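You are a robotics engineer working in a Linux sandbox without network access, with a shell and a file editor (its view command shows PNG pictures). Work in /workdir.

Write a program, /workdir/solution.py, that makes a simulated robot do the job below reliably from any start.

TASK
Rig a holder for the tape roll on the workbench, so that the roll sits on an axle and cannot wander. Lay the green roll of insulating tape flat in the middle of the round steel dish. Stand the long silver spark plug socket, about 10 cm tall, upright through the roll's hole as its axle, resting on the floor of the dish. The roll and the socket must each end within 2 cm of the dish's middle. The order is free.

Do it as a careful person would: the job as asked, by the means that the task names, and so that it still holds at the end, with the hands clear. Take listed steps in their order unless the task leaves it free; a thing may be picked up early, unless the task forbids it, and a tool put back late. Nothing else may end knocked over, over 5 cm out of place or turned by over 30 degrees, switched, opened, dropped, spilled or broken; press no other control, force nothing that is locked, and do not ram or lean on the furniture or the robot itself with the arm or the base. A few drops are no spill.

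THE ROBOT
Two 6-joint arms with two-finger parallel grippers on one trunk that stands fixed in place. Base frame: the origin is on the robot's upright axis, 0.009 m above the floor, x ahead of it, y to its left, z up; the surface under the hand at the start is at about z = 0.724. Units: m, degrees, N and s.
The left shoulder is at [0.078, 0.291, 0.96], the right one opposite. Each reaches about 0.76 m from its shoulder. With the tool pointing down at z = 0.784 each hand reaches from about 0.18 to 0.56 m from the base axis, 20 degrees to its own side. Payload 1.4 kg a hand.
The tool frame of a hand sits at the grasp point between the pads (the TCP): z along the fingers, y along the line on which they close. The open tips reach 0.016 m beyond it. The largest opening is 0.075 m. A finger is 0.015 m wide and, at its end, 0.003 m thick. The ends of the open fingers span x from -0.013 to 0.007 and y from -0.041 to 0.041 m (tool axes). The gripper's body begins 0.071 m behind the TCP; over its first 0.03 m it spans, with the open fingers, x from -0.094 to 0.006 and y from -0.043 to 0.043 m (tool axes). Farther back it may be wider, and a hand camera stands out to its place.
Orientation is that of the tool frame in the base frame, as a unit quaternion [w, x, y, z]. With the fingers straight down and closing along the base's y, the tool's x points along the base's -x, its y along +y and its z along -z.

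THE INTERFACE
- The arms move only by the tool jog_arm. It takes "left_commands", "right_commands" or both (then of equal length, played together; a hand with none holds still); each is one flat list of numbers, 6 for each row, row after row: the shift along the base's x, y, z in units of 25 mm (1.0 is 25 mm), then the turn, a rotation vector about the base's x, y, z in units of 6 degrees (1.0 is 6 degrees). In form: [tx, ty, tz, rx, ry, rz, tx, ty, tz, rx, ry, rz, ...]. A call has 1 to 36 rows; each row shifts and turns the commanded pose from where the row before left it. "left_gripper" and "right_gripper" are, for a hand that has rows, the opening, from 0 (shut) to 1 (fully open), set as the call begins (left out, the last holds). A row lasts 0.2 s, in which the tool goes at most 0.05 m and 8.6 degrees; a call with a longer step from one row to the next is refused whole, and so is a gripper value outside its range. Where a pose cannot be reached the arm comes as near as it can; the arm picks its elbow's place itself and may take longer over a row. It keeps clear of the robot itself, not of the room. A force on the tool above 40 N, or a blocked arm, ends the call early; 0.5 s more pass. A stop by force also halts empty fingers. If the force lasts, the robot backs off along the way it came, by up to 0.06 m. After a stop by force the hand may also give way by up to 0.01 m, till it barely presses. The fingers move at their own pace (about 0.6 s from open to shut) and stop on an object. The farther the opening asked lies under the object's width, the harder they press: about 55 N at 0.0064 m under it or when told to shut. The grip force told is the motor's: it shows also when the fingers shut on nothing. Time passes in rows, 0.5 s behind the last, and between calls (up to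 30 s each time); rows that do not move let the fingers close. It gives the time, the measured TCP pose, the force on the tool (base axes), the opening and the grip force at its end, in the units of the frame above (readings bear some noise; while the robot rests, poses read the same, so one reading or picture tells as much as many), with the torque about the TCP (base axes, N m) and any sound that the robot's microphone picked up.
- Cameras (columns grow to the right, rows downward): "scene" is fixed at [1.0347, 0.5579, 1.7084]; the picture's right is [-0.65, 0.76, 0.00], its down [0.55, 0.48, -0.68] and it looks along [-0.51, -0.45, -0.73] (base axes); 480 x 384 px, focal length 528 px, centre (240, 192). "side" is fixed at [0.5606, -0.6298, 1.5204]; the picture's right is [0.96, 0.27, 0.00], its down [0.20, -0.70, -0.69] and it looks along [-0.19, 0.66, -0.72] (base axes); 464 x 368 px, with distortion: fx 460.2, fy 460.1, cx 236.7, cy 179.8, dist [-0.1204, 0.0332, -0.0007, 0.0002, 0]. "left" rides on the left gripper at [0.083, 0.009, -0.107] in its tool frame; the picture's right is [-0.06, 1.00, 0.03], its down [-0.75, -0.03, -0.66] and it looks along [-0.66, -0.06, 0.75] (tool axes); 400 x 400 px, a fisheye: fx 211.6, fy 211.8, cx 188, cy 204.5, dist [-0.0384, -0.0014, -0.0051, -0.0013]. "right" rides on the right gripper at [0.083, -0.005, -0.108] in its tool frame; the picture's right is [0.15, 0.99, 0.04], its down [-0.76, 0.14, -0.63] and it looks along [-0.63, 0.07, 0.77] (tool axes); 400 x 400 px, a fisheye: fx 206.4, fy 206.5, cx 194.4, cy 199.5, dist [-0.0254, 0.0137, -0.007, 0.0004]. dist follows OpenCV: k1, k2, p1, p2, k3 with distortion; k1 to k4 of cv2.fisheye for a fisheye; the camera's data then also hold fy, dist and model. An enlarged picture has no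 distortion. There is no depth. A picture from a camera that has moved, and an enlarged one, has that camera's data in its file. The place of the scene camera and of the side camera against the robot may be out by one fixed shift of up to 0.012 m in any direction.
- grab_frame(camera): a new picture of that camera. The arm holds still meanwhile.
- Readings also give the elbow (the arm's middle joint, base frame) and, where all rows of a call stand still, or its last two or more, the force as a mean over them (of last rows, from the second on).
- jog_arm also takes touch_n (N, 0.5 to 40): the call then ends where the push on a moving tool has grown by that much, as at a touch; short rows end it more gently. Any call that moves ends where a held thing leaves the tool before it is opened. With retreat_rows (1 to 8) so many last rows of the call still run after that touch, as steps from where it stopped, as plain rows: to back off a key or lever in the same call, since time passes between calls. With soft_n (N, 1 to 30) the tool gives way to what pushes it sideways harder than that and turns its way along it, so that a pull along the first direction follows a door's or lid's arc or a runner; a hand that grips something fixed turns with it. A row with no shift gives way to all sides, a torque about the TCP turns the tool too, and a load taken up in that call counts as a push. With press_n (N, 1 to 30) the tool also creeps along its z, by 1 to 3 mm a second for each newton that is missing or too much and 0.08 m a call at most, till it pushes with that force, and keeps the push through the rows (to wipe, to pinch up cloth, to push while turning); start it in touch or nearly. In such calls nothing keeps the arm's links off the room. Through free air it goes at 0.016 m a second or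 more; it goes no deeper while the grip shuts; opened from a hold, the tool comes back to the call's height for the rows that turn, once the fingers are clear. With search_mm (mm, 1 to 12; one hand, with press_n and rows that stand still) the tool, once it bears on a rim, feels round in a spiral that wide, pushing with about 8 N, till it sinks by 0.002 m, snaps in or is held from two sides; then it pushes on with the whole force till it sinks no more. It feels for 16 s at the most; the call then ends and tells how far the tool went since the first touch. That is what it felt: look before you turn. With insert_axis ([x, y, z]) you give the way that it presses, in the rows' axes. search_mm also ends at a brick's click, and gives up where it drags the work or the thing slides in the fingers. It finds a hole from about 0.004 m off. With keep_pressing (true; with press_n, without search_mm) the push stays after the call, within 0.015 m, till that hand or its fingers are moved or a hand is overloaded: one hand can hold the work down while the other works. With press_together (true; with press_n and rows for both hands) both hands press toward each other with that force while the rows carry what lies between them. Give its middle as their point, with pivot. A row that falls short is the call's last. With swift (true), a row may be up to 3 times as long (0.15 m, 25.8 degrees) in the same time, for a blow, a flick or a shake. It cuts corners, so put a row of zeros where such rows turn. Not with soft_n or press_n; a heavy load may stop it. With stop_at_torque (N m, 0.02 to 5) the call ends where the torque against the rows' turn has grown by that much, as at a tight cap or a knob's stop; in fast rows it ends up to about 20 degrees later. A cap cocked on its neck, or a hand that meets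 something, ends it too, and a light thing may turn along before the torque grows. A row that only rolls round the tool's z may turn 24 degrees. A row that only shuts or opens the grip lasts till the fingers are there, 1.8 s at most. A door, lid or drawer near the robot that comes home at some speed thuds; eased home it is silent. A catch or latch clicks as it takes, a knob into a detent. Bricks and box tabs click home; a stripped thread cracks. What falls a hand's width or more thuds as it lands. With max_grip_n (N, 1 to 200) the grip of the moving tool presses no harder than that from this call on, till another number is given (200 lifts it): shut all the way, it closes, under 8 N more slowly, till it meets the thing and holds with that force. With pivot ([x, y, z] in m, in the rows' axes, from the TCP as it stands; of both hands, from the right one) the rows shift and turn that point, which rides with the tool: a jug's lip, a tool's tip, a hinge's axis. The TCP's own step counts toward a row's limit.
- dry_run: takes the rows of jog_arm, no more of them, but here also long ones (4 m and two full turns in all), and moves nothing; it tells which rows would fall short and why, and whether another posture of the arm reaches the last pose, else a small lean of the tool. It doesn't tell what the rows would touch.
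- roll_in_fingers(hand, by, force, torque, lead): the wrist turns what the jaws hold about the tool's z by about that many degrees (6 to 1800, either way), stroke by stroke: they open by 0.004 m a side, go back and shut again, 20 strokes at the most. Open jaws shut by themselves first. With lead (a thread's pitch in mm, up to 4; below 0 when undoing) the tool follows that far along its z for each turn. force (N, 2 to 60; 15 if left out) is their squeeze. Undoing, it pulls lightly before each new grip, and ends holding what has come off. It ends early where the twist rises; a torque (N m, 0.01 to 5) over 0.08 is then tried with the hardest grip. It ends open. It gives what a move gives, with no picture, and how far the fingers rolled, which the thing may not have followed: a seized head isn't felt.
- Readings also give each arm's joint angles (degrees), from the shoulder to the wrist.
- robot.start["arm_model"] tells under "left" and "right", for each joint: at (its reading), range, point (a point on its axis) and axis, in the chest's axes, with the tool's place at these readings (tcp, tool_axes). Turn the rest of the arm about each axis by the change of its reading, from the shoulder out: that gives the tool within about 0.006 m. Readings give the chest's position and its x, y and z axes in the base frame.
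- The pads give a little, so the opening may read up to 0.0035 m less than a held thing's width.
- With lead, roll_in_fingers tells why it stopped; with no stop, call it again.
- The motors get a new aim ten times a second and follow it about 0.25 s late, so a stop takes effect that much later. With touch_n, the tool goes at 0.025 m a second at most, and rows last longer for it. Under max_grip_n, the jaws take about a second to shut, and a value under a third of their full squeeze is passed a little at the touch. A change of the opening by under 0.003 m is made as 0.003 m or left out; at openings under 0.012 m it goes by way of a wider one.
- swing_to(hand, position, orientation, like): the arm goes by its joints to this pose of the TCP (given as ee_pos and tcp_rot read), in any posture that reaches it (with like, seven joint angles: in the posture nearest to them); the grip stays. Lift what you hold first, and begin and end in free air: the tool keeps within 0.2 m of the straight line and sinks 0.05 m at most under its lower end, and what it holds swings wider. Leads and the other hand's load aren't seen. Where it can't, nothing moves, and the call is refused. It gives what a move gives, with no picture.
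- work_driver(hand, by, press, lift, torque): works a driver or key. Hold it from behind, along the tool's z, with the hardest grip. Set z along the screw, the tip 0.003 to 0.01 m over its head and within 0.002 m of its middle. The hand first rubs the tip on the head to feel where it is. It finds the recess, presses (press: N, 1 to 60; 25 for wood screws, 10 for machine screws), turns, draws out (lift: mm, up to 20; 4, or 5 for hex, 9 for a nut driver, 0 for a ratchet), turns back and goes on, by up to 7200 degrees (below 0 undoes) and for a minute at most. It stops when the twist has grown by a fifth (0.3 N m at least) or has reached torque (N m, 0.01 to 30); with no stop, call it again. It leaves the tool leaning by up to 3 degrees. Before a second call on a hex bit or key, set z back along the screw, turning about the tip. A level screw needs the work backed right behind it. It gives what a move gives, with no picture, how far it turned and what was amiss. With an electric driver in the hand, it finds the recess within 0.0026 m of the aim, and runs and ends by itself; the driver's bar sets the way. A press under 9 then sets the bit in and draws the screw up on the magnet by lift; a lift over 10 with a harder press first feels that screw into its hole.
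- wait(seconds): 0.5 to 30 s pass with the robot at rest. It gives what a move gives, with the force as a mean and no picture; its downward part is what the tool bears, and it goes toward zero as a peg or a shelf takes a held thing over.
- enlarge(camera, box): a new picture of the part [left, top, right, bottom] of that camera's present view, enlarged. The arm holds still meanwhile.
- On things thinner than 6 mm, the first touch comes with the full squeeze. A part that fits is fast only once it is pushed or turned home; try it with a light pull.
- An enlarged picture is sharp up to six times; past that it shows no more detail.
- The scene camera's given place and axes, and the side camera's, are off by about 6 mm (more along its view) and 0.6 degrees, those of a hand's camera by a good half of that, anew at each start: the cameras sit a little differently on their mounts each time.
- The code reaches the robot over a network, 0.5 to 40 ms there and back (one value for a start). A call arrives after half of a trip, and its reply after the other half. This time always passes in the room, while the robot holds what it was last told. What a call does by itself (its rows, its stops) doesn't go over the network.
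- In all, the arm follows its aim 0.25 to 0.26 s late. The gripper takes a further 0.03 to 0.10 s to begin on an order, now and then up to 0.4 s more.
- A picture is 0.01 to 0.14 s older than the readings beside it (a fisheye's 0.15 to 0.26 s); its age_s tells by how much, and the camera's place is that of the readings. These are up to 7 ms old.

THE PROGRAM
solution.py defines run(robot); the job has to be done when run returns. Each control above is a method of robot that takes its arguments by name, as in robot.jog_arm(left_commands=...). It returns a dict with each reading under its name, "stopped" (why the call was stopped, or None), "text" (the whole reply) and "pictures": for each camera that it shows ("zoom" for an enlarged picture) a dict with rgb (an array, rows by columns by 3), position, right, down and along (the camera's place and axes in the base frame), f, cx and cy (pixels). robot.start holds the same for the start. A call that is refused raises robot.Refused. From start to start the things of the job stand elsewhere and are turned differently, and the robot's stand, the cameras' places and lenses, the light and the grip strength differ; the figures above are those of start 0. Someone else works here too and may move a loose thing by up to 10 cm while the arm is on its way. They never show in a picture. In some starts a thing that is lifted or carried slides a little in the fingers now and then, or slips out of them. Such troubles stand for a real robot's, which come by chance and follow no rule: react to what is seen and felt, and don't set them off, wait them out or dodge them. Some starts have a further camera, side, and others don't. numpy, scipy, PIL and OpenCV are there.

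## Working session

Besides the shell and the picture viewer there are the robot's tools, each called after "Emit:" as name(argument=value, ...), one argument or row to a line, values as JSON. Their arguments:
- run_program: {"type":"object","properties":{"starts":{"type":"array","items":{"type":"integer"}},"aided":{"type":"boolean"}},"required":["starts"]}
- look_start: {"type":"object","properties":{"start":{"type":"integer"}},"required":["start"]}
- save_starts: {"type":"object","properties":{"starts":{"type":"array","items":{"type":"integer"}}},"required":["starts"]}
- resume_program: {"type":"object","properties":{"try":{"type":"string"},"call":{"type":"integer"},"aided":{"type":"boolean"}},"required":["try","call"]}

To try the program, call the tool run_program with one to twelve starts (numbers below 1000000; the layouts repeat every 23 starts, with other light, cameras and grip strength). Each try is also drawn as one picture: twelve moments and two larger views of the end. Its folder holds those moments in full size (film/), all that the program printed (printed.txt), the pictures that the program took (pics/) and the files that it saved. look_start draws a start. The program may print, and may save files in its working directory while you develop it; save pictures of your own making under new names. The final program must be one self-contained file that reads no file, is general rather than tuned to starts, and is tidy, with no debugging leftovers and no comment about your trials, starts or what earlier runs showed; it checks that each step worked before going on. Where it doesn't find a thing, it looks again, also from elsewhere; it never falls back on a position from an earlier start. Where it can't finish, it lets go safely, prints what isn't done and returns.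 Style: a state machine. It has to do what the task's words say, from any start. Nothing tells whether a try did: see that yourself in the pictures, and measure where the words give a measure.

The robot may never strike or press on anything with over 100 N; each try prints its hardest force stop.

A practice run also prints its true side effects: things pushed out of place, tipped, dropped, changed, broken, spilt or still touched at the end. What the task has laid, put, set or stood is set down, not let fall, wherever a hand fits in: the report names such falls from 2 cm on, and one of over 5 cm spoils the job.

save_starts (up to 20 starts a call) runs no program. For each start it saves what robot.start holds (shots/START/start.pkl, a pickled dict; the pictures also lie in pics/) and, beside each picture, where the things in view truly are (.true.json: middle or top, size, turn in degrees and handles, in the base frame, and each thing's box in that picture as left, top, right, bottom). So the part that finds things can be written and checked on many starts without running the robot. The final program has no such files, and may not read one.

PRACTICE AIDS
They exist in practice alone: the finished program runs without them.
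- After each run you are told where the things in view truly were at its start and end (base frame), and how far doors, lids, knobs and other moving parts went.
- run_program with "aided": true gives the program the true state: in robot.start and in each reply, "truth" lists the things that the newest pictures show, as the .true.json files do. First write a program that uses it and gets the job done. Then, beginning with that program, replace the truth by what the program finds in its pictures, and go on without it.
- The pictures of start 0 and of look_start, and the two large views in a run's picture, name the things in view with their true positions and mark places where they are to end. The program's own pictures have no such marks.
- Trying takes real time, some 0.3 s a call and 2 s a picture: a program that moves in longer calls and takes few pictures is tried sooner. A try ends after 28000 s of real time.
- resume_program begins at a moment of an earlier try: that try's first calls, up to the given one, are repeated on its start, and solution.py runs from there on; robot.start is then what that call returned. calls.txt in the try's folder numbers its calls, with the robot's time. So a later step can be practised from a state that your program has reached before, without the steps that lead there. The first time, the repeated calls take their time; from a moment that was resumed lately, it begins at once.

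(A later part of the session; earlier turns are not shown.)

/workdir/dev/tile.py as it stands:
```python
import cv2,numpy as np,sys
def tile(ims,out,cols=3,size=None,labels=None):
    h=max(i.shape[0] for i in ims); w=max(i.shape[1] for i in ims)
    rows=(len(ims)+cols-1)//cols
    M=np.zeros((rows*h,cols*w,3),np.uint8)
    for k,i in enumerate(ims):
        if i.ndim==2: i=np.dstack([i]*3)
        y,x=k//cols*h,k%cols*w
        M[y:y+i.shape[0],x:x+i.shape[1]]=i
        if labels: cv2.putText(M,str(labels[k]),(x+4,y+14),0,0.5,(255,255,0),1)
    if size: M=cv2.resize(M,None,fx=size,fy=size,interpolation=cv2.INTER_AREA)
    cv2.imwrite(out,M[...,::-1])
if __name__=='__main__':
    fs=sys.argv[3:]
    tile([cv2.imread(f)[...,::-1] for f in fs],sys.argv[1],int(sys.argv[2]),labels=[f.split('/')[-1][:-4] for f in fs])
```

View /workdir/runs/032_start107/film.png

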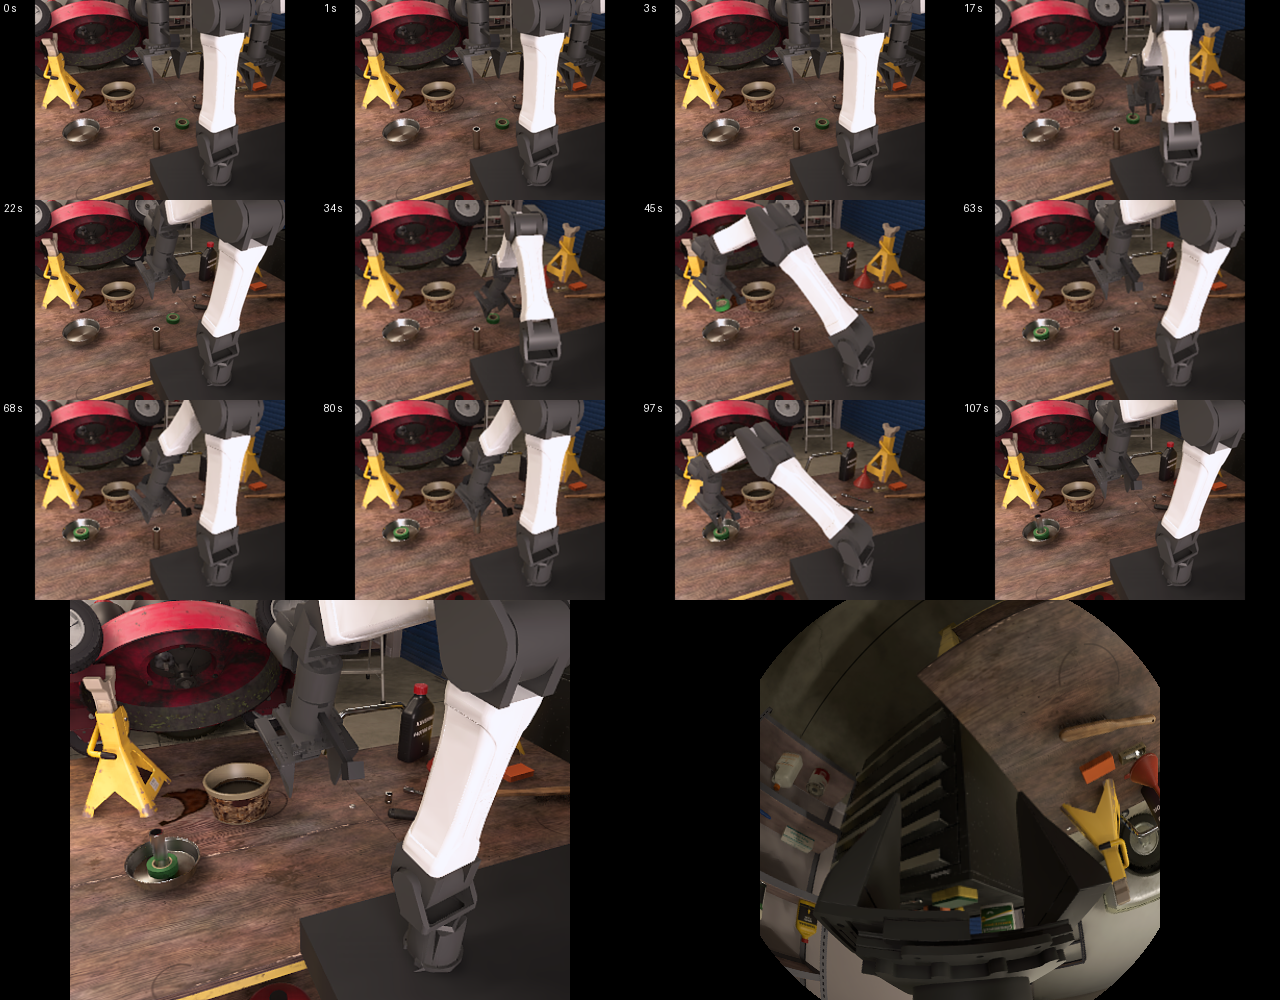

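View /workdir/runs/032_start103/film.png

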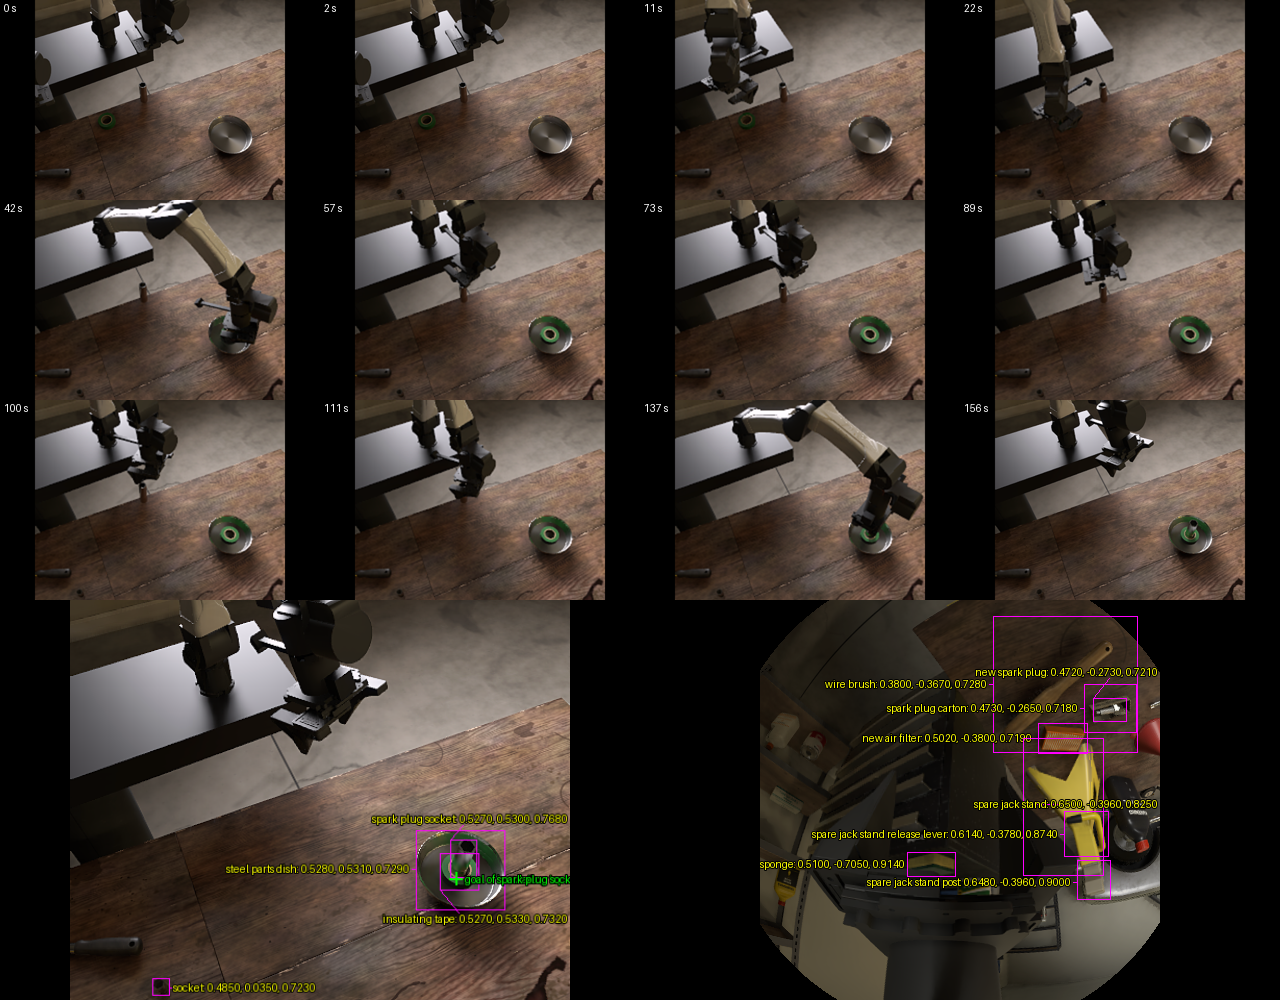

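```bash
cd /workdir; ls runs/032_start107 runs/032_start107/film; ls runs/032_start107/pics | tail -8; cat dev/lg.sh; dev/lg.sh 031_start35 | tail -120 | cut -c1-200
```

```text
runs/032_start107:
calls.txt
film
film.png
pics
printed.txt
solution.py

runs/032_start107/film:
00_0s.png
01_1s.png
02_3s.png
03_17s.png
04_22s.png
05_34s.png
06_45s.png
07_63s.png
08_68s.png
09_80s.png
10_97s.png
11_107s.png
129_zoom.json
129_zoom.png
145_zoom.json
145_zoom.png
146_zoom.json
146_zoom.png
147_zoom.json
147_zoom.png
#!/bin/sh
# compact log: run folder, optional from and to call numbers
awk -v a=${2:-0} -v b=${3:-9999} '$1>=a && $1<=b' /workdir/runs/$1/log.txt | grep -v "allow\| fit " | awk '/ mv /{last=$0; next} {if(last && ($0 ~ /lower gap|PRINT/)) print last; last=""; print}' | grep -v "== DECIDE\|== WITHDRAW" | cut -c1-200
 13  things {'tape roll': array([0.561, 0.052, 0.814]), 'dish': array([0.498, 0.483, 0.814]), 'socket': array([0.551, 0.266, 0.814])} 1.034302182826642
 14  job 0.01 tape roll left None
 14 == PICK i[0.544, 0.054, 0.828]t0 s[0.485, 0.489, 0.841]t0 s[0.536, 0.271, 0.87]t0
 22   correct tape roll offset [-13.8   6.7   1.2] skew [ 1.4 -2.3 -1. ]
 25       mv l [0.557 0.054 0.881] lean 32 [-0.1 -0.1  6.6] [ 0.  -0.8 -0. ] [-4.7, 2.9, 1.4] 0.075
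 28 PRINT PICK: the hand's camera does not find the tape roll
 30 == SURVEY i[0.343, 0.222, 0.828]t180 s[0.485, 0.489, 0.841]t0 s[0.536, 0.271, 0.87]t0
 36  things {'tape roll': array([0.361, 0.217, 0.814]), 'dish': array([0.498, 0.483, 0.814]), 'socket': array([0.551, 0.266, 0.814])} 1.034302182826642
 37  job 0.03 tape roll left None
 37 == PICK i[0.343, 0.222, 0.828]t180 s[0.485, 0.489, 0.841]t0 s[0.536, 0.271, 0.87]t0
 42   correct tape roll offset [-17.1   8.4   1.3] skew [ 2.5 -2.2 -1.4]
 48   correct tape roll offset [-16.8   9.    1.2] skew [ 2.7 -2.3 -1.5]
 55       mv l [0.358 0.217 0.83 ] lean 24 [ 0.7 -0.   0.1] [-0.1 -0.2  0. ] [0.1, -1.0, 1.9] 0.075
 55   lower gap -0.9 i[0.343, 0.222, 0.828]t180 s[0.485, 0.489, 0.841]t0 s[0.536, 0.271, 0.87]t0
 56   grip 0.0658
 57 == LAY i[0.341, 0.222, 0.976]t179 s[0.485, 0.489, 0.841]t0 s[0.536, 0.271, 0.87]t0
 62   correct dish offset [-14.3   5.8   1.7] skew [ 0.9 -3.1 -0.8]
 67   correct dish offset [-13.3   2.6   1.5] skew [ 1.8 -2.3 -1.1]
 76       mv l [0.494 0.481 0.838] lean 24 [3.3 1.4 6.6] [ 0.5 -1.  -0.1] [-4.2, -1.4, 9.2] 0.0651
 76   lower gap 19.3 i[0.484, 0.488, 0.843]t180 s[0.485, 0.489, 0.841]t0 s[0.536, 0.271, 0.87]t0
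 77   grip 0.0748
 79 == SURVEY i[0.484, 0.488, 0.843]t180 s[0.485, 0.489, 0.841]t0 s[0.536, 0.271, 0.87]t0
 82  things {'tape roll': array([0.496, 0.482, 0.828]), 'dish': array([0.498, 0.483, 0.814]), 'socket': array([0.551, 0.266, 0.814])} 1.034302182826642
 83  job 0.0 socket left None
 83 == PICK i[0.484, 0.488, 0.843]t180 s[0.485, 0.489, 0.841]t0 s[0.536, 0.271, 0.87]t0
 88   correct socket offset [-13.    5.1  -0.1] skew [ 1.7 -2.8 -1.1]
 94   correct socket offset [-12.7   6.9  -0. ] skew [ 1.6 -3.  -1.1]
100       mv l [0.549 0.266 0.897] lean 28 [ 0.2 -0.3 -2.5] [0.1 0.1 0. ] [-7.0, 0.5, -1.2] 0.075
100   lower gap 0.3 i[0.484, 0.488, 0.843]t180 s[0.485, 0.489, 0.841]t0 s[0.536, 0.271, 0.87]t0
101   grip 0.0266
101 TOPPLE [ 0.342  -0.9397  0.    ]
103   grip 0.075
103 PRINT PICK: toppled on purpose
105 == SURVEY i[0.484, 0.488, 0.843]t180 s[0.485, 0.489, 0.841]t0 s[0.536, 0.271, 0.87]t0
119  things {'tape roll': array([0.496, 0.482, 0.828]), 'dish': array([0.498, 0.483, 0.814]), 'socket': (array([0.561, 0.252, 0.829]), array([-0.09, -1.  ,  0.  ]))} 1.034302182826642
120  job 3.38 socket left (array([0.553, 0.106, 0.814]), array([0., 0., 1.]))
120 == PICK i[0.484, 0.488, 0.843]t180 s[0.485, 0.489, 0.841]t0 s[0.536, 0.271, 0.87]t0
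125   correct dish offset [-12.4   2.7   0.2] skew [ 1.9 -2.8 -1.2]
128   correct socket offset [-29.9   5.2   0.2] skew [ 1.9 -2.8 -1.2]
136       mv l [0.532 0.182 0.853] lean 24 [2.1 0.2 6.1] [ 0.9 -1.1 -0.3] [0.7, -3.2, 7.4] 0.0748
136   lower gap 33.9 i[0.484, 0.488, 0.843]t180 s[0.485, 0.489, 0.841]t0 s[0.536, 0.271, 0.87]t0
136 PRINT PICK: the fingers did not get down round the socket
138 == SURVEY i[0.484, 0.488, 0.843]t180 s[0.485, 0.489, 0.841]t0 s[0.536, 0.271, 0.87]t0
141  things {'tape roll': array([0.496, 0.482, 0.828]), 'dish': array([0.498, 0.483, 0.814]), 'socket': (array([0.561, 0.253, 0.829]), array([-0.06, -1.  ,  0.  ]))} 1.034302182826642
142  job 2.89 socket left (array([0.553, 0.106, 0.814]), array([0., 0., 1.]))
142 == PICK i[0.484, 0.488, 0.843]t180 s[0.485, 0.489, 0.841]t0 s[0.536, 0.271, 0.87]t0
147   correct dish offset [-12.3   2.4  -0.1] skew [ 2.  -2.9 -1.3]
150   correct socket offset [-29.8   4.9  -0.1] skew [ 2.  -2.9 -1.3]
158       mv l [0.534 0.182 0.854] lean 24 [ 0.8 -0.1  6.5] [ 0.8 -0.6 -0.3] [-4.6, -0.1, 5.2] 0.0748
158   lower gap 34.9 i[0.484, 0.488, 0.843]t180 s[0.485, 0.489, 0.841]t0 s[0.536, 0.271, 0.87]t0
158 PRINT PICK: the fingers did not get down round the socket
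160 == SURVEY i[0.484, 0.488, 0.843]t180 s[0.485, 0.489, 0.841]t0 s[0.536, 0.271, 0.87]t0
163  things {'tape roll': array([0.496, 0.482, 0.828]), 'dish': array([0.498, 0.483, 0.814]), 'socket': (array([0.561, 0.254, 0.829]), array([-0.06, -1.  ,  0.  ]))} 1.034302182826642
164  job 3.1 socket left (array([0.553, 0.106, 0.814]), array([0., 0., 1.]))
164 == PICK i[0.484, 0.488, 0.843]t180 s[0.485, 0.489, 0.841]t0 s[0.536, 0.271, 0.87]t0
169   correct dish offset [-14.2   4.6   0.5] skew [ 1.1 -2.9 -0.8]
172   correct socket offset [-29.2   4.6   0.5] skew [ 1.1 -2.9 -0.8]
181       mv l [0.534 0.183 0.853] lean 24 [ 1.5 -0.4  6.9] [ 0.6 -0.7 -0.2] [-5.6, 1.5, 6.7] 0.0748
181   lower gap 34.9 i[0.484, 0.488, 0.843]t180 s[0.485, 0.489, 0.841]t0 s[0.536, 0.271, 0.87]t0
181 PRINT PICK: the fingers did not get down round the socket
183 == SURVEY i[0.484, 0.488, 0.843]t180 s[0.485, 0.489, 0.841]t0 s[0.536, 0.271, 0.87]t0
186  things {'tape roll': array([0.496, 0.482, 0.828]), 'dish': array([0.498, 0.483, 0.814]), 'socket': (array([0.561, 0.254, 0.829]), array([-0.05, -1.  ,  0.  ]))} 1.034302182826642
187  job 3.87 socket left (array([0.553, 0.106, 0.814]), array([0., 0., 1.]))
187 == PICK i[0.484, 0.488, 0.843]t180 s[0.485, 0.489, 0.841]t0 s[0.536, 0.271, 0.87]t0
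192   correct dish offset [-14.1   4.6   0.1] skew [ 1.2 -3.  -0.9]
195   correct socket offset [-26.6   4.6   0.1] skew [ 1.2 -3.  -0.9]
206       mv l [0.535 0.183 0.854] lean 24 [ 2. -1.  7.] [ 0.7 -0.9 -0.2] [-0.8, -2.1, 7.7] 0.0748
206   lower gap 35.7 i[0.484, 0.488, 0.843]t180 s[0.485, 0.489, 0.841]t0 s[0.536, 0.271, 0.87]t0
206 PRINT PICK: the fingers did not get down round the socket
208 == SURVEY i[0.484, 0.488, 0.843]t180 s[0.485, 0.489, 0.841]t0 s[0.536, 0.271, 0.87]t0
212  things {'tape roll': array([0.496, 0.482, 0.828]), 'dish': array([0.498, 0.483, 0.814]), 'socket': (array([0.556, 0.252, 0.829]), array([ 0., -1.,  0.]))} 1.034302182826642
213  job 4.28 socket left (array([0.522, 0.373, 0.829]), array([-0., -1.,  0.]))
213 == PICK i[0.484, 0.488, 0.843]t180 s[0.485, 0.489, 0.841]t0 s[0.536, 0.271, 0.87]t0
218   correct dish offset [-14.    4.9   0.4] skew [ 1.2 -2.9 -0.8]
221   correct socket offset [-21.5  14.9   0.4] skew [ 1.2 -2.9 -0.8]
233       mv l [0.556 0.18  0.825] lean 8 [0.1 0.3 6.5] [-0.8 -0.1  0.1] [1.5, 1.2, 8.4] 0.075
233   lower gap 5.5 i[0.484, 0.488, 0.843]t180 s[0.485, 0.489, 0.841]t0 s[0.536, 0.271, 0.87]t0
234   grip 0.0304
235 == SET_ASIDE i[0.484, 0.488, 0.843]t180 s[0.485, 0.489, 0.841]t0 s[0.536, 0.271, 0.87]t0
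248       mv l [0.52  0.3   0.826] lean 9 [-1.1 -0.2  6.8] [-0.8  0.1 -0. ] [-4.8, -0.1, 6.8] 0.0304
248   lower gap 41.7 i[0.484, 0.488, 0.843]t180 s[0.485, 0.489, 0.841]t0 s[0.536, 0.271, 0.87]t0
249   grip 0.0748
251 == SURVEY i[0.485, 0.488, 0.843]t180 s[0.486, 0.489, 0.841]t0 s[0.498, 0.33, 0.831]t90
254  things {'tape roll': array([0.497, 0.481, 0.828]), 'dish': array([0.499, 0.482, 0.814]), 'socket': (array([0.512, 0.376, 0.829]), array([ 0.04, -1.  ,  0.  ]))} 1.034302182826642
255  job 0.63 socket left (array([0.551, 0.266, 0.814]), array([0., 0., 1.]))
255 == PICK i[0.485, 0.488, 0.843]t180 s[0.486, 0.489, 0.841]t0 s[0.498, 0.33, 0.831]t90
260   correct dish offset [-12.6   2.7   0.2] skew [ 1.9 -2.9 -1.2]
263   correct socket offset [-25.1   2.7   0.2] skew [ 1.9 -2.9 -1.2]
273       mv l [0.515 0.304 0.834] lean 36 [-0.5  0.1  6.9] [ 0.6  0.5 -0.6] [3.5, -3.5, 8.4] 0.075
273   lower gap 16.0 i[0.485, 0.488, 0.843]t180 s[0.486, 0.489, 0.841]t0 s[0.498, 0.33, 0.831]t90
274   grip 0.0304
275 == SET_ASIDE i[0.485, 0.488, 0.843]t180 s[0.486, 0.489, 0.841]t0 s[0.483, 0.338, 0.971]t88
287       mv l [0.54  0.267 0.884] lean 53 [4.1 0.2 6.7] [-0.1 -1.6 -0. ] [0.1, -1.6, 4.9] 0.0304
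287   lower gap 44.4 i[0.485, 0.488, 0.843]t180 s[0.486, 0.489, 0.841]t0 s[0.519, 0.267, 0.87]t2
288   grip 0.075
290 == SURVEY i[0.485, 0.488, 0.843]t180 s[0.486, 0.489, 0.841]t0 s[0.521, 0.266, 0.87]t0
293  things {'tape roll': array([0.497, 0.481, 0.828]), 'dish': array([0.499, 0.482, 0.814]), 'socket': array([0.536, 0.261, 0.814])} 1.034302182826642
294  job 0.0 socket left None
294 == PICK i[0.485, 0.488, 0.843]t180 s[0.486, 0.489, 0.841]t0 s[0.521, 0.266, 0.87]t0
299   correct socket offset [-13.2   5.    0.6] skew [ 1.6 -3.5 -1.1]
305   correct socket offset [-12.9   7.5   0.4] skew [ 1.5 -3.7 -1.1]
312       mv l [0.534 0.262 0.894] lean 28 [-0.3  0.5 -0.4] [ 0.  -0.1 -0.1] [-1.0, 0.0, 2.5] 0.075
312   lower gap -1.4 i[0.485, 0.488, 0.843]t180 s[0.486, 0.489, 0.841]t0 s[0.521, 0.266, 0.87]t0
313   grip 0.0304
314 == INSERT i[0.485, 0.488, 0.843]t180 s[0.486, 0.489, 0.841]t0 s[0.519, 0.266, 0.951]t1
319   correct dish offset [-12.4   2.6   0.7] skew [ 2.  -2.8 -1.3]
323   correct tape roll offset [-11.7   2.9   1.4] skew [ 2.  -2.8 -1.3]
324   held [34.9  0.6 70.9] [-0.449 -0.004 -0.893] foot-hole [-0.7  0.5 32.4] tape-dish [-1.9 -0.9 14.5] i[0.485, 0.488, 0.843]t180 s[0.486, 0.489, 0.841]t0 s[0.484, 0.488, 0.937]t1
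327   correct tape roll offset [-11.7   1.3   1.2] skew [ 2.  -2.8 -1.3]
328   held [34.9  0.5 70.8] [-0.448 -0.003 -0.894] foot-hole [-0.7  2.3 14.5] tape-dish [-1.9 -0.9 14.5] i[0.485, 0.488, 0.843]t180 s[0.486, 0.489, 0.841]t0 s[0.485, 0.49, 0.919]t1
331   correct tape roll offset [-11.6   1.6   1.6] skew [ 2.  -2.8 -1.3]
332   held [34.9  0.5 70.8] [-0.447 -0.003 -0.895] foot-hole [-0.9 -1.  10.1] tape-dish [-1.9 -0.9 14.5] i[0.485, 0.488, 0.843]t180 s[0.486, 0.489, 0.841]t0 s[0.485, 0.487, 0.915]t1
335       mv l [0.497 0.481 0.917] lean 27 [ 0.7 -0.1 -0.7] [ 0.1 -0.2 -0.1] [4.3, 0.7, 1.7] 0.0295
335   lower gap 0.7 i[0.485, 0.488, 0.843]t180 s[0.486, 0.489, 0.841]t0 s[0.486, 0.487, 0.893]t1
339       mv l [0.497 0.481 0.9  ] lean 27 [2.3 1.6 6.7] [ 0.3 -0.9  0.1] [4.7, 1.1, 6.0] 0.0295
339   lower gap 19.3 i[0.485, 0.488, 0.843]t180 s[0.486, 0.489, 0.841]t0 s[0.489, 0.488, 0.885]t0
340   grip 0.075
342 == SURVEY i[0.485, 0.488, 0.843]t180 s[0.486, 0.489, 0.841]t0 s[0.489, 0.489, 0.885]t0
345  things {'tape roll': array([0.498, 0.481, 0.828]), 'dish': array([0.499, 0.482, 0.814]), 'socket': array([0.501, 0.482, 0.828])} 1.034302182826642
345 PRINT Done: the roll lies in the middle of the dish and the socket stands through it.
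```

```bash
cd /workdir && awk '$1>=13 && $1<=31' runs/031_start35/log.txt | cut -c1-220; sed -n 14,32p runs/031_start35/calls.txt | cut -c1-220; ls runs/031_start35/pics | head -70 | tr '\n' ' '; cat dev/pic.py
```

```text
 13     fit dish_o 0.77 [0.83 0.63] at [0.482 0.485 0.815] moved [-3. -0.  2.] [0.8 0.7]
 13  tie [array([0., 0., 0.]), array([-15.9,   2.3,   0. ])]
 13  things {'tape roll': array([0.561, 0.052, 0.814]), 'dish': array([0.498, 0.483, 0.814]), 'socket': array([0.551, 0.266, 0.814])} 1.034302182826642
 13 == DECIDE i[0.544, 0.054, 0.828]t0 s[0.485, 0.489, 0.841]t0 s[0.536, 0.271, 0.87]t0
 14  job 0.01 tape roll left None
 14 == PICK i[0.544, 0.054, 0.828]t0 s[0.485, 0.489, 0.841]t0 s[0.536, 0.271, 0.87]t0
 15       mv r [ 0.397 -0.303  0.979] lean 0 [-1.4 -0.2 -1.9] [ 0.   0.3 -0. ] [-1.4, -1.0, -2.0] 0.075
 16       mv r [ 0.274 -0.48   1.068] lean 20 [ 0.5 -1.   2.2] [-0.6 -0.5  0. ] [2.8, -1.2, 2.1] 0.075
 17       mv l [0.394 0.303 0.979] lean 1 [-1.1  0.4 -2.3] [-0.   0.5  0. ] [-1.5, 0.3, -2.6] 0.075
 18       mv l [0.561 0.052 0.977] lean 34 [ 1.1 -0.3  2.2] [-0.3 -0.3 -0.1] [1.0, 0.1, -0.4] 0.075
 21     fit tape_o 0.90 [0.98 0.95 0.96 0.53 0.93 0.77 0.93] at [0.543 0.066 0.816] moved [0. 2. 2.] [ 1.2 -2.5]
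 21     fit tape_o 0.90 [0.98 0.95 0.96 0.53 0.93 0.77 0.93] at [0.543 0.066 0.816] moved [-8.  4. 14.] [ 1.2 -2.5]
 21     fit tape_o 0.90 [0.98 0.95 0.96 0.53 0.94 0.77 0.92] at [0.543 0.066 0.816] moved [  8.  -4. -10.] [ 1.2 -2.5]
 21     fit tape_o 0.90 [0.98 0.95 0.96 0.53 0.93 0.77 0.92] at [0.543 0.066 0.816] moved [-12.   9.  26.] [ 1.2 -2.5]
 22     fit tape_o 0.90 [0.98 0.96 0.96 0.53 0.94 0.77 0.95] at [0.543 0.066 0.816] moved [-18.  14.   2.] [ 1.3 -2.6]
 22   correct tape roll offset [-13.8   6.7   1.2] skew [ 1.4 -2.3 -1. ]
 23       mv l [0.557 0.054 0.977] lean 32 [ 1.5 -0.5 -4.9] [-0.1  0.4  0. ] [10.4, -4.2, 4.1] 0.075
 24     fit socket 0.79 [0.84 0.79 0.28 0.72 0.87 0.96 0.98 0.96 0.95 0.96 0.97] at [0.544 0.265 0.806] moved [-7. -1. -8.] [-0.4 -0.3]
 25       mv l [0.557 0.054 0.881] lean 32 [-0.1 -0.1  6.6] [ 0.  -0.8 -0. ] [-4.7, 2.9, 1.4] 0.075
 27     fit tape_o 0.09 [0.09 0.05 0.07 0.24 0.01 0.03 0.04] at [0.56  0.059 0.824] moved [-1.  7. 10.] [-0.8 -2.4]
 28 PRINT PICK: the hand's camera does not find the tape roll
 28 == WITHDRAW i[0.343, 0.222, 0.828]t180 s[0.485, 0.489, 0.841]t0 s[0.536, 0.271, 0.87]t0
 29       mv l [0.557 0.055 0.977] lean 32 [-1.   0.8 -2.6] [ 0.5  0.5 -0. ] [-6.9, 3.9, -3.6] 0.075
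 30       mv l [0.34  0.303 1.068] lean 20 [-1.4  0.7  1.5] [ 0.2 -0.3 -0. ] [4.8, 0.0, 4.0] 0.075
 30 == SURVEY i[0.343, 0.222, 0.828]t180 s[0.485, 0.489, 0.841]t0 s[0.536, 0.271, 0.87]t0
 31     fit dish_o 0.79 [0.9  0.56] at [0.488 0.484 0.803] moved [-11.   1. -11.] [-0.1 -0.5]
14 3.2 s grab_frame
15 4.8 s jog_arm
16 7.4 s jog_arm
17 8.9 s jog_arm
18 11.7 s jog_arm
19 12.7 s wait
20 12.8 s grab_frame
21 12.9 s enlarge
22 13.7 s enlarge
23 15.0 s jog_arm
24 15.0 s enlarge
25 17.0 s jog_arm
26 18.0 s wait
27 18.1 s enlarge
28 18.3 s grab_frame
29 20.1 s jog_arm
30 23.1 s jog_arm
31 23.1 s enlarge
32 23.3 s enlarge
000_left.json 000_left.png 000_right.json 000_right.png 000_scene.json 000_scene.png 000_side.json 000_side.png 001_scene.json 001_scene.png 002_zoom.json 002_zoom.png 003_side.json 003_side.png 004_zoom.json 004_zoom.png 005_scene.json 005_scene.png 006_zoom.json 006_zoom.png 007_zoom.json 007_zoom.png 008_scene.json 008_scene.png 009_zoom.json 009_zoom.png 010_scene.json 010_scene.png 011_zoom.json 011_zoom.png 012_side.json 012_side.png 013_zoom.json 013_zoom.png 014_scene.json 014_scene.png 021_left.json 021_left.png 022_zoom.json 022_zoom.png 023_zoom.json 023_zoom.png 026_zoom.json 026_zoom.png 029_zoom.json 029_zoom.png 030_left.json 030_left.png 034_zoom.json 034_zoom.png 035_zoom.json 035_zoom.png 036_zoom.json 036_zoom.png 037_scene.json 037_scene.png 038_zoom.json 038_zoom.png 039_zoom.json 039_zoom.png 040_scene.json 040_scene.png 043_left.json 043_left.png 044_zoom.json 044_zoom.png 045_zoom.json 045_zoom.png 048_zoom.json 048_zoom.png """python dev/pic.py out cols run:call run:call ..."""
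import pickle,sys,cv2,numpy as np
sys.path.insert(0,'/workdir/dev')
from tile import tile
ims=[];C={}
for a in sys.argv[3:]:
    r,c=a.split(':')
    if r not in C: C[r]=pickle.load(open(f'/workdir/runs/{r}/rec.pkl','rb'))[1]
    c=int(c)
    while 'pictures' not in C[r][c-1][2]: c-=1
    for p in C[r][c-1][2]['pictures'].values(): ims.append(cv2.imdecode(p['rgb'],1)); break
tile(ims,sys.argv[1],int(sys.argv[2]),labels=sys.argv[3:])
```

View /workdir/runs/031_start35/film.png

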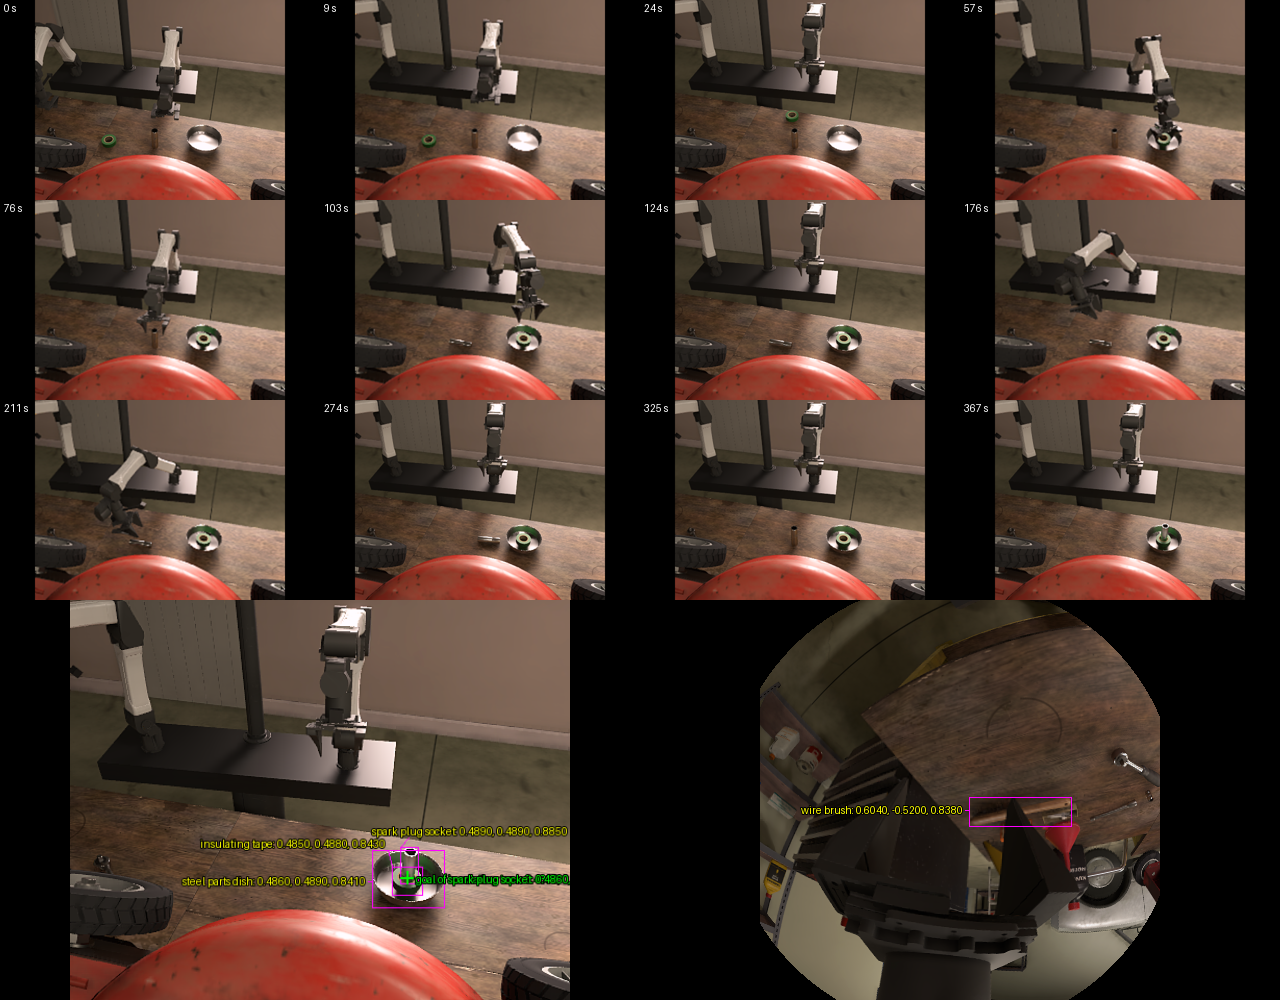

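```bash
cd /workdir && python dev/pic.py dev/t.png 3 031_start35:20 031_start35:22 031_start35:24 031_start35:27 031_start35:28 031_start35:34; cat dev/spy.py | head -120
```

```text
# ======== development wrapper
import pickle, time, traceback
_run=run
NOSIDE=False
TOPPLE=False
DROP=False
def instrument(pr,T):
    np.set_printoptions(precision=4,suppress=True,linewidth=220)
    mm=lambda v:(np.asarray(v)*1000).round(1)
    def wrap(cls,name,after=None,before=None):
        f=getattr(cls,name)
        def g(*a,**k):
            if before: before(*a,**k)
            r=f(*a,**k)
            if after: after(r,*a,**k)
            return r
        setattr(cls,name,g)
    tr=lambda:' '.join(f"{n[0]}{T[n]['centre']}t{T[n].get('tilt')}" for n in('insulating tape','steel parts dish','spark plug socket') if n in T)
    for st in State:
        if st is not State.END: wrap(Rigging,st.name.lower(),before=lambda s,st=st:pr('==',st.name,tr()))
    wrap(Rigging,'survey',lambda r,s:pr(' things',{k.name:(b.foot.round(3),b.axis.round(2)) if b.axis[2]<.999 else b.foot.round(3) for k,b in s.things.items()},s.scale))
    wrap(Rigging,'decide',lambda r,s:pr(' job',round(s.job.cost,2),'stroke',s.job.hand.name,s.job.start,s.job.way) if r is State.TIP_OVER else s.job and r is State.PICK and pr(' job',round(s.job.cost,2),s.job.kind.name,s.job.hand.name,s.job.aside and (s.job.aside.foot.round(3),s.job.aside.axis.round(2))))
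    wrap(Hand,'move',lambda r,s,p,R,*a,**k:pr('      mv',s.name[0],p.round(3),'lean %.0f'%np.degrees(np.arccos(-R[2,2])),mm(s.pos-p),np.degrees(turn_between(R,s.rot)).round(1),s.reading[s.name+'_contact_force'],s.opening))
    wrap(Hand,'lower',lambda r,s,*a,**k:pr('  lower gap',mm(r),tr()))
    wrap(Hand,'grip',lambda r,s,*a,**k:pr('  grip',s.opening))
    wrap(Rigging,'correct',lambda r,s,k,*a,**kw:pr('  correct',k.name,'offset',mm(s.job.hand.offset),'skew',np.degrees(turn_between(np.eye(3),s.job.hand.skew)).round(1)))
    wrap(Rigging,'measure_socket_and_roll',lambda r,s:pr('  held',mm(s.held.foot),s.held.axis.round(3),'foot-hole',mm(s.held.carried(s.job.hand.pos,s.job.hand.rot).foot-s.things[TAPE].at(TAPE_H)),'tape-dish',mm(s.things[TAPE].foot-s.things[DISH].foot),tr()))
    def topple(r,s,*a,**k):
        if TOPPLE and 0.02<s.opening<0.035 and not T.get('toppled'):
            T['toppled']=1; rng=np.random.default_rng(int(s.pos[0]*1e4))
            for _ in range(99):
                way=compass(36)[rng.integers(36)]; R=turn(np.cross(UP,way)*np.radians(24)); p=s.pos+(R@UP-UP)*0.078+0.006*UP
                if way[0]>-0.6+1.0*(s.pos[0]<0.4) and s.inverse(p[None],(R@s.rot)[None])[1][0]>0 and s.hang(R@s.rot)<0.06: break
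            pr('TOPPLE',way); s.move(p,R@s.rot,0.03); s.grip(1.0); raise Trouble('toppled on purpose')
    wrap(Hand,'grip',topple)
    def drop(s,*a,**k):
        if DROP and not T.get('dropped'):
            T['dropped']=1; h=s.job.hand; rng=np.random.default_rng(int(h.pos[0]*1e5)); mode=[0,0,2,4,4][rng.integers(5)]; d=s.things[DISH].foot
            for _ in range(999):
                way=compass(36)[rng.integers(36)]
                if mode<3: c=d+way*(rng.uniform(.115,.25) if mode<2 else rng.uniform(0,.03))+UP*(0.04 if mode<2 else 0.06); ln=lean_against(s.held.axis)-90
                else: c=d+way*(0.06 if mode==3 else 0.095)*s.scale+UP*0.08; ln=lean_against(s.held.axis)
                R=tool_axes(h.heading_to(c)+rng.uniform(-1,1)*(150 if mode<3 else 30),ln); p=c-R@s.held.at(TAPE_H/2)
                if h.inverse(p[None],R[None])[1][0]>0.01 and h.inverse(p[None]+.1*UP,R[None])[1][0]>0 and apart(c,s.things[SOCKET].foot)>.1 and c[0]>.33 and (mode>2 or strain(h,p[None,None],R[None,None],without(s.things,TAPE))[0,0]<2): break
                if _%200==199: mode=(mode+1)%5
            pr('DROP',mode,c); s.travel(h,p,R); h.settle(p,R,.004); h.grip(1.0); raise Trouble('dropped on purpose %d'%mode)
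    wrap(Rigging,'lay',before=drop)
    def init(r,s,robot):
        if robot.start['clock']>1 and 'steel parts dish' in T: s.bench=T['steel parts dish']['foot_top_z'][0]; s.scale=s.bench/BENCH_H
    wrap(Rigging,'__init__',init)
    wrap(Rigging,'tie_cameras',lambda r,s:pr(' tie',[mm(c.offset) for c in s.cameras]))
    G=Camera.measure.__globals__; of=G['fit']
    def f2(view,o,g,*a,**k):
        b=of(view,o,g,*a,**k)
        if k.get('starts')==1: return b
        pr('    fit',o.__name__[:6],'%.2f'%b.match,b.matches.round(2)[:11],'at',b.foot.round(3),'moved',mm(b.foot-g.foot).round(0),np.degrees(b.axis[:2]).round(1)); FITS.append((view,o,g,b)); return b
    G['fit']=f2
FITS=[]
def run(robot):
    T={}; rec=[]; F=open('log.txt','w')
    def pr(*a): print(f'{len(rec):3d}',*a,file=F); F.flush()
    def upd(r):
        for t in r.get('truth',[]): T[t['name']]=t
    upd(robot.start)
    class Spy:
        start=dict(robot.start,**({} if robot.start['clock']<1 else dict(pictures={c:robot.grab_frame(camera=c)['pictures'][c] for c in('scene','side','left','right')}))); Refused=robot.Refused
        if NOSIDE: start['pictures']={k:v for k,v in start['pictures'].items() if k!='side'}
        def __getattr__(s,n):
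            f=getattr(robot,n)
            def g(**k):
                r=f(**k); upd(r); rec.append((n,k,r if n in('grab_frame','enlarge') else {a:b for a,b in r.items() if a!='pictures'}))
                odd=[x for x in r if x not in robot.start and x!='truth' and 'mean' not in x and 'allow' not in x]
                if r.get('stopped') or (odd and n=='jog_arm'): pr('  !!',r.get('stopped'),{x:r[x] for x in odd})
                return r
            return g
    instrument(pr,T)
    import builtins
    globals()['print']=lambda *a,**k:(builtins.print(*a,**k),None if k else pr('PRINT',*a))
    try: _run(Spy())
    finally:
        for n,k,r in rec:
            for p in r.get('pictures',{}).values(): p['rgb']=cv2.imencode('.png',p['rgb'])[1]
        pickle.dump((Spy.start,rec),open('rec.pkl','wb'))
```

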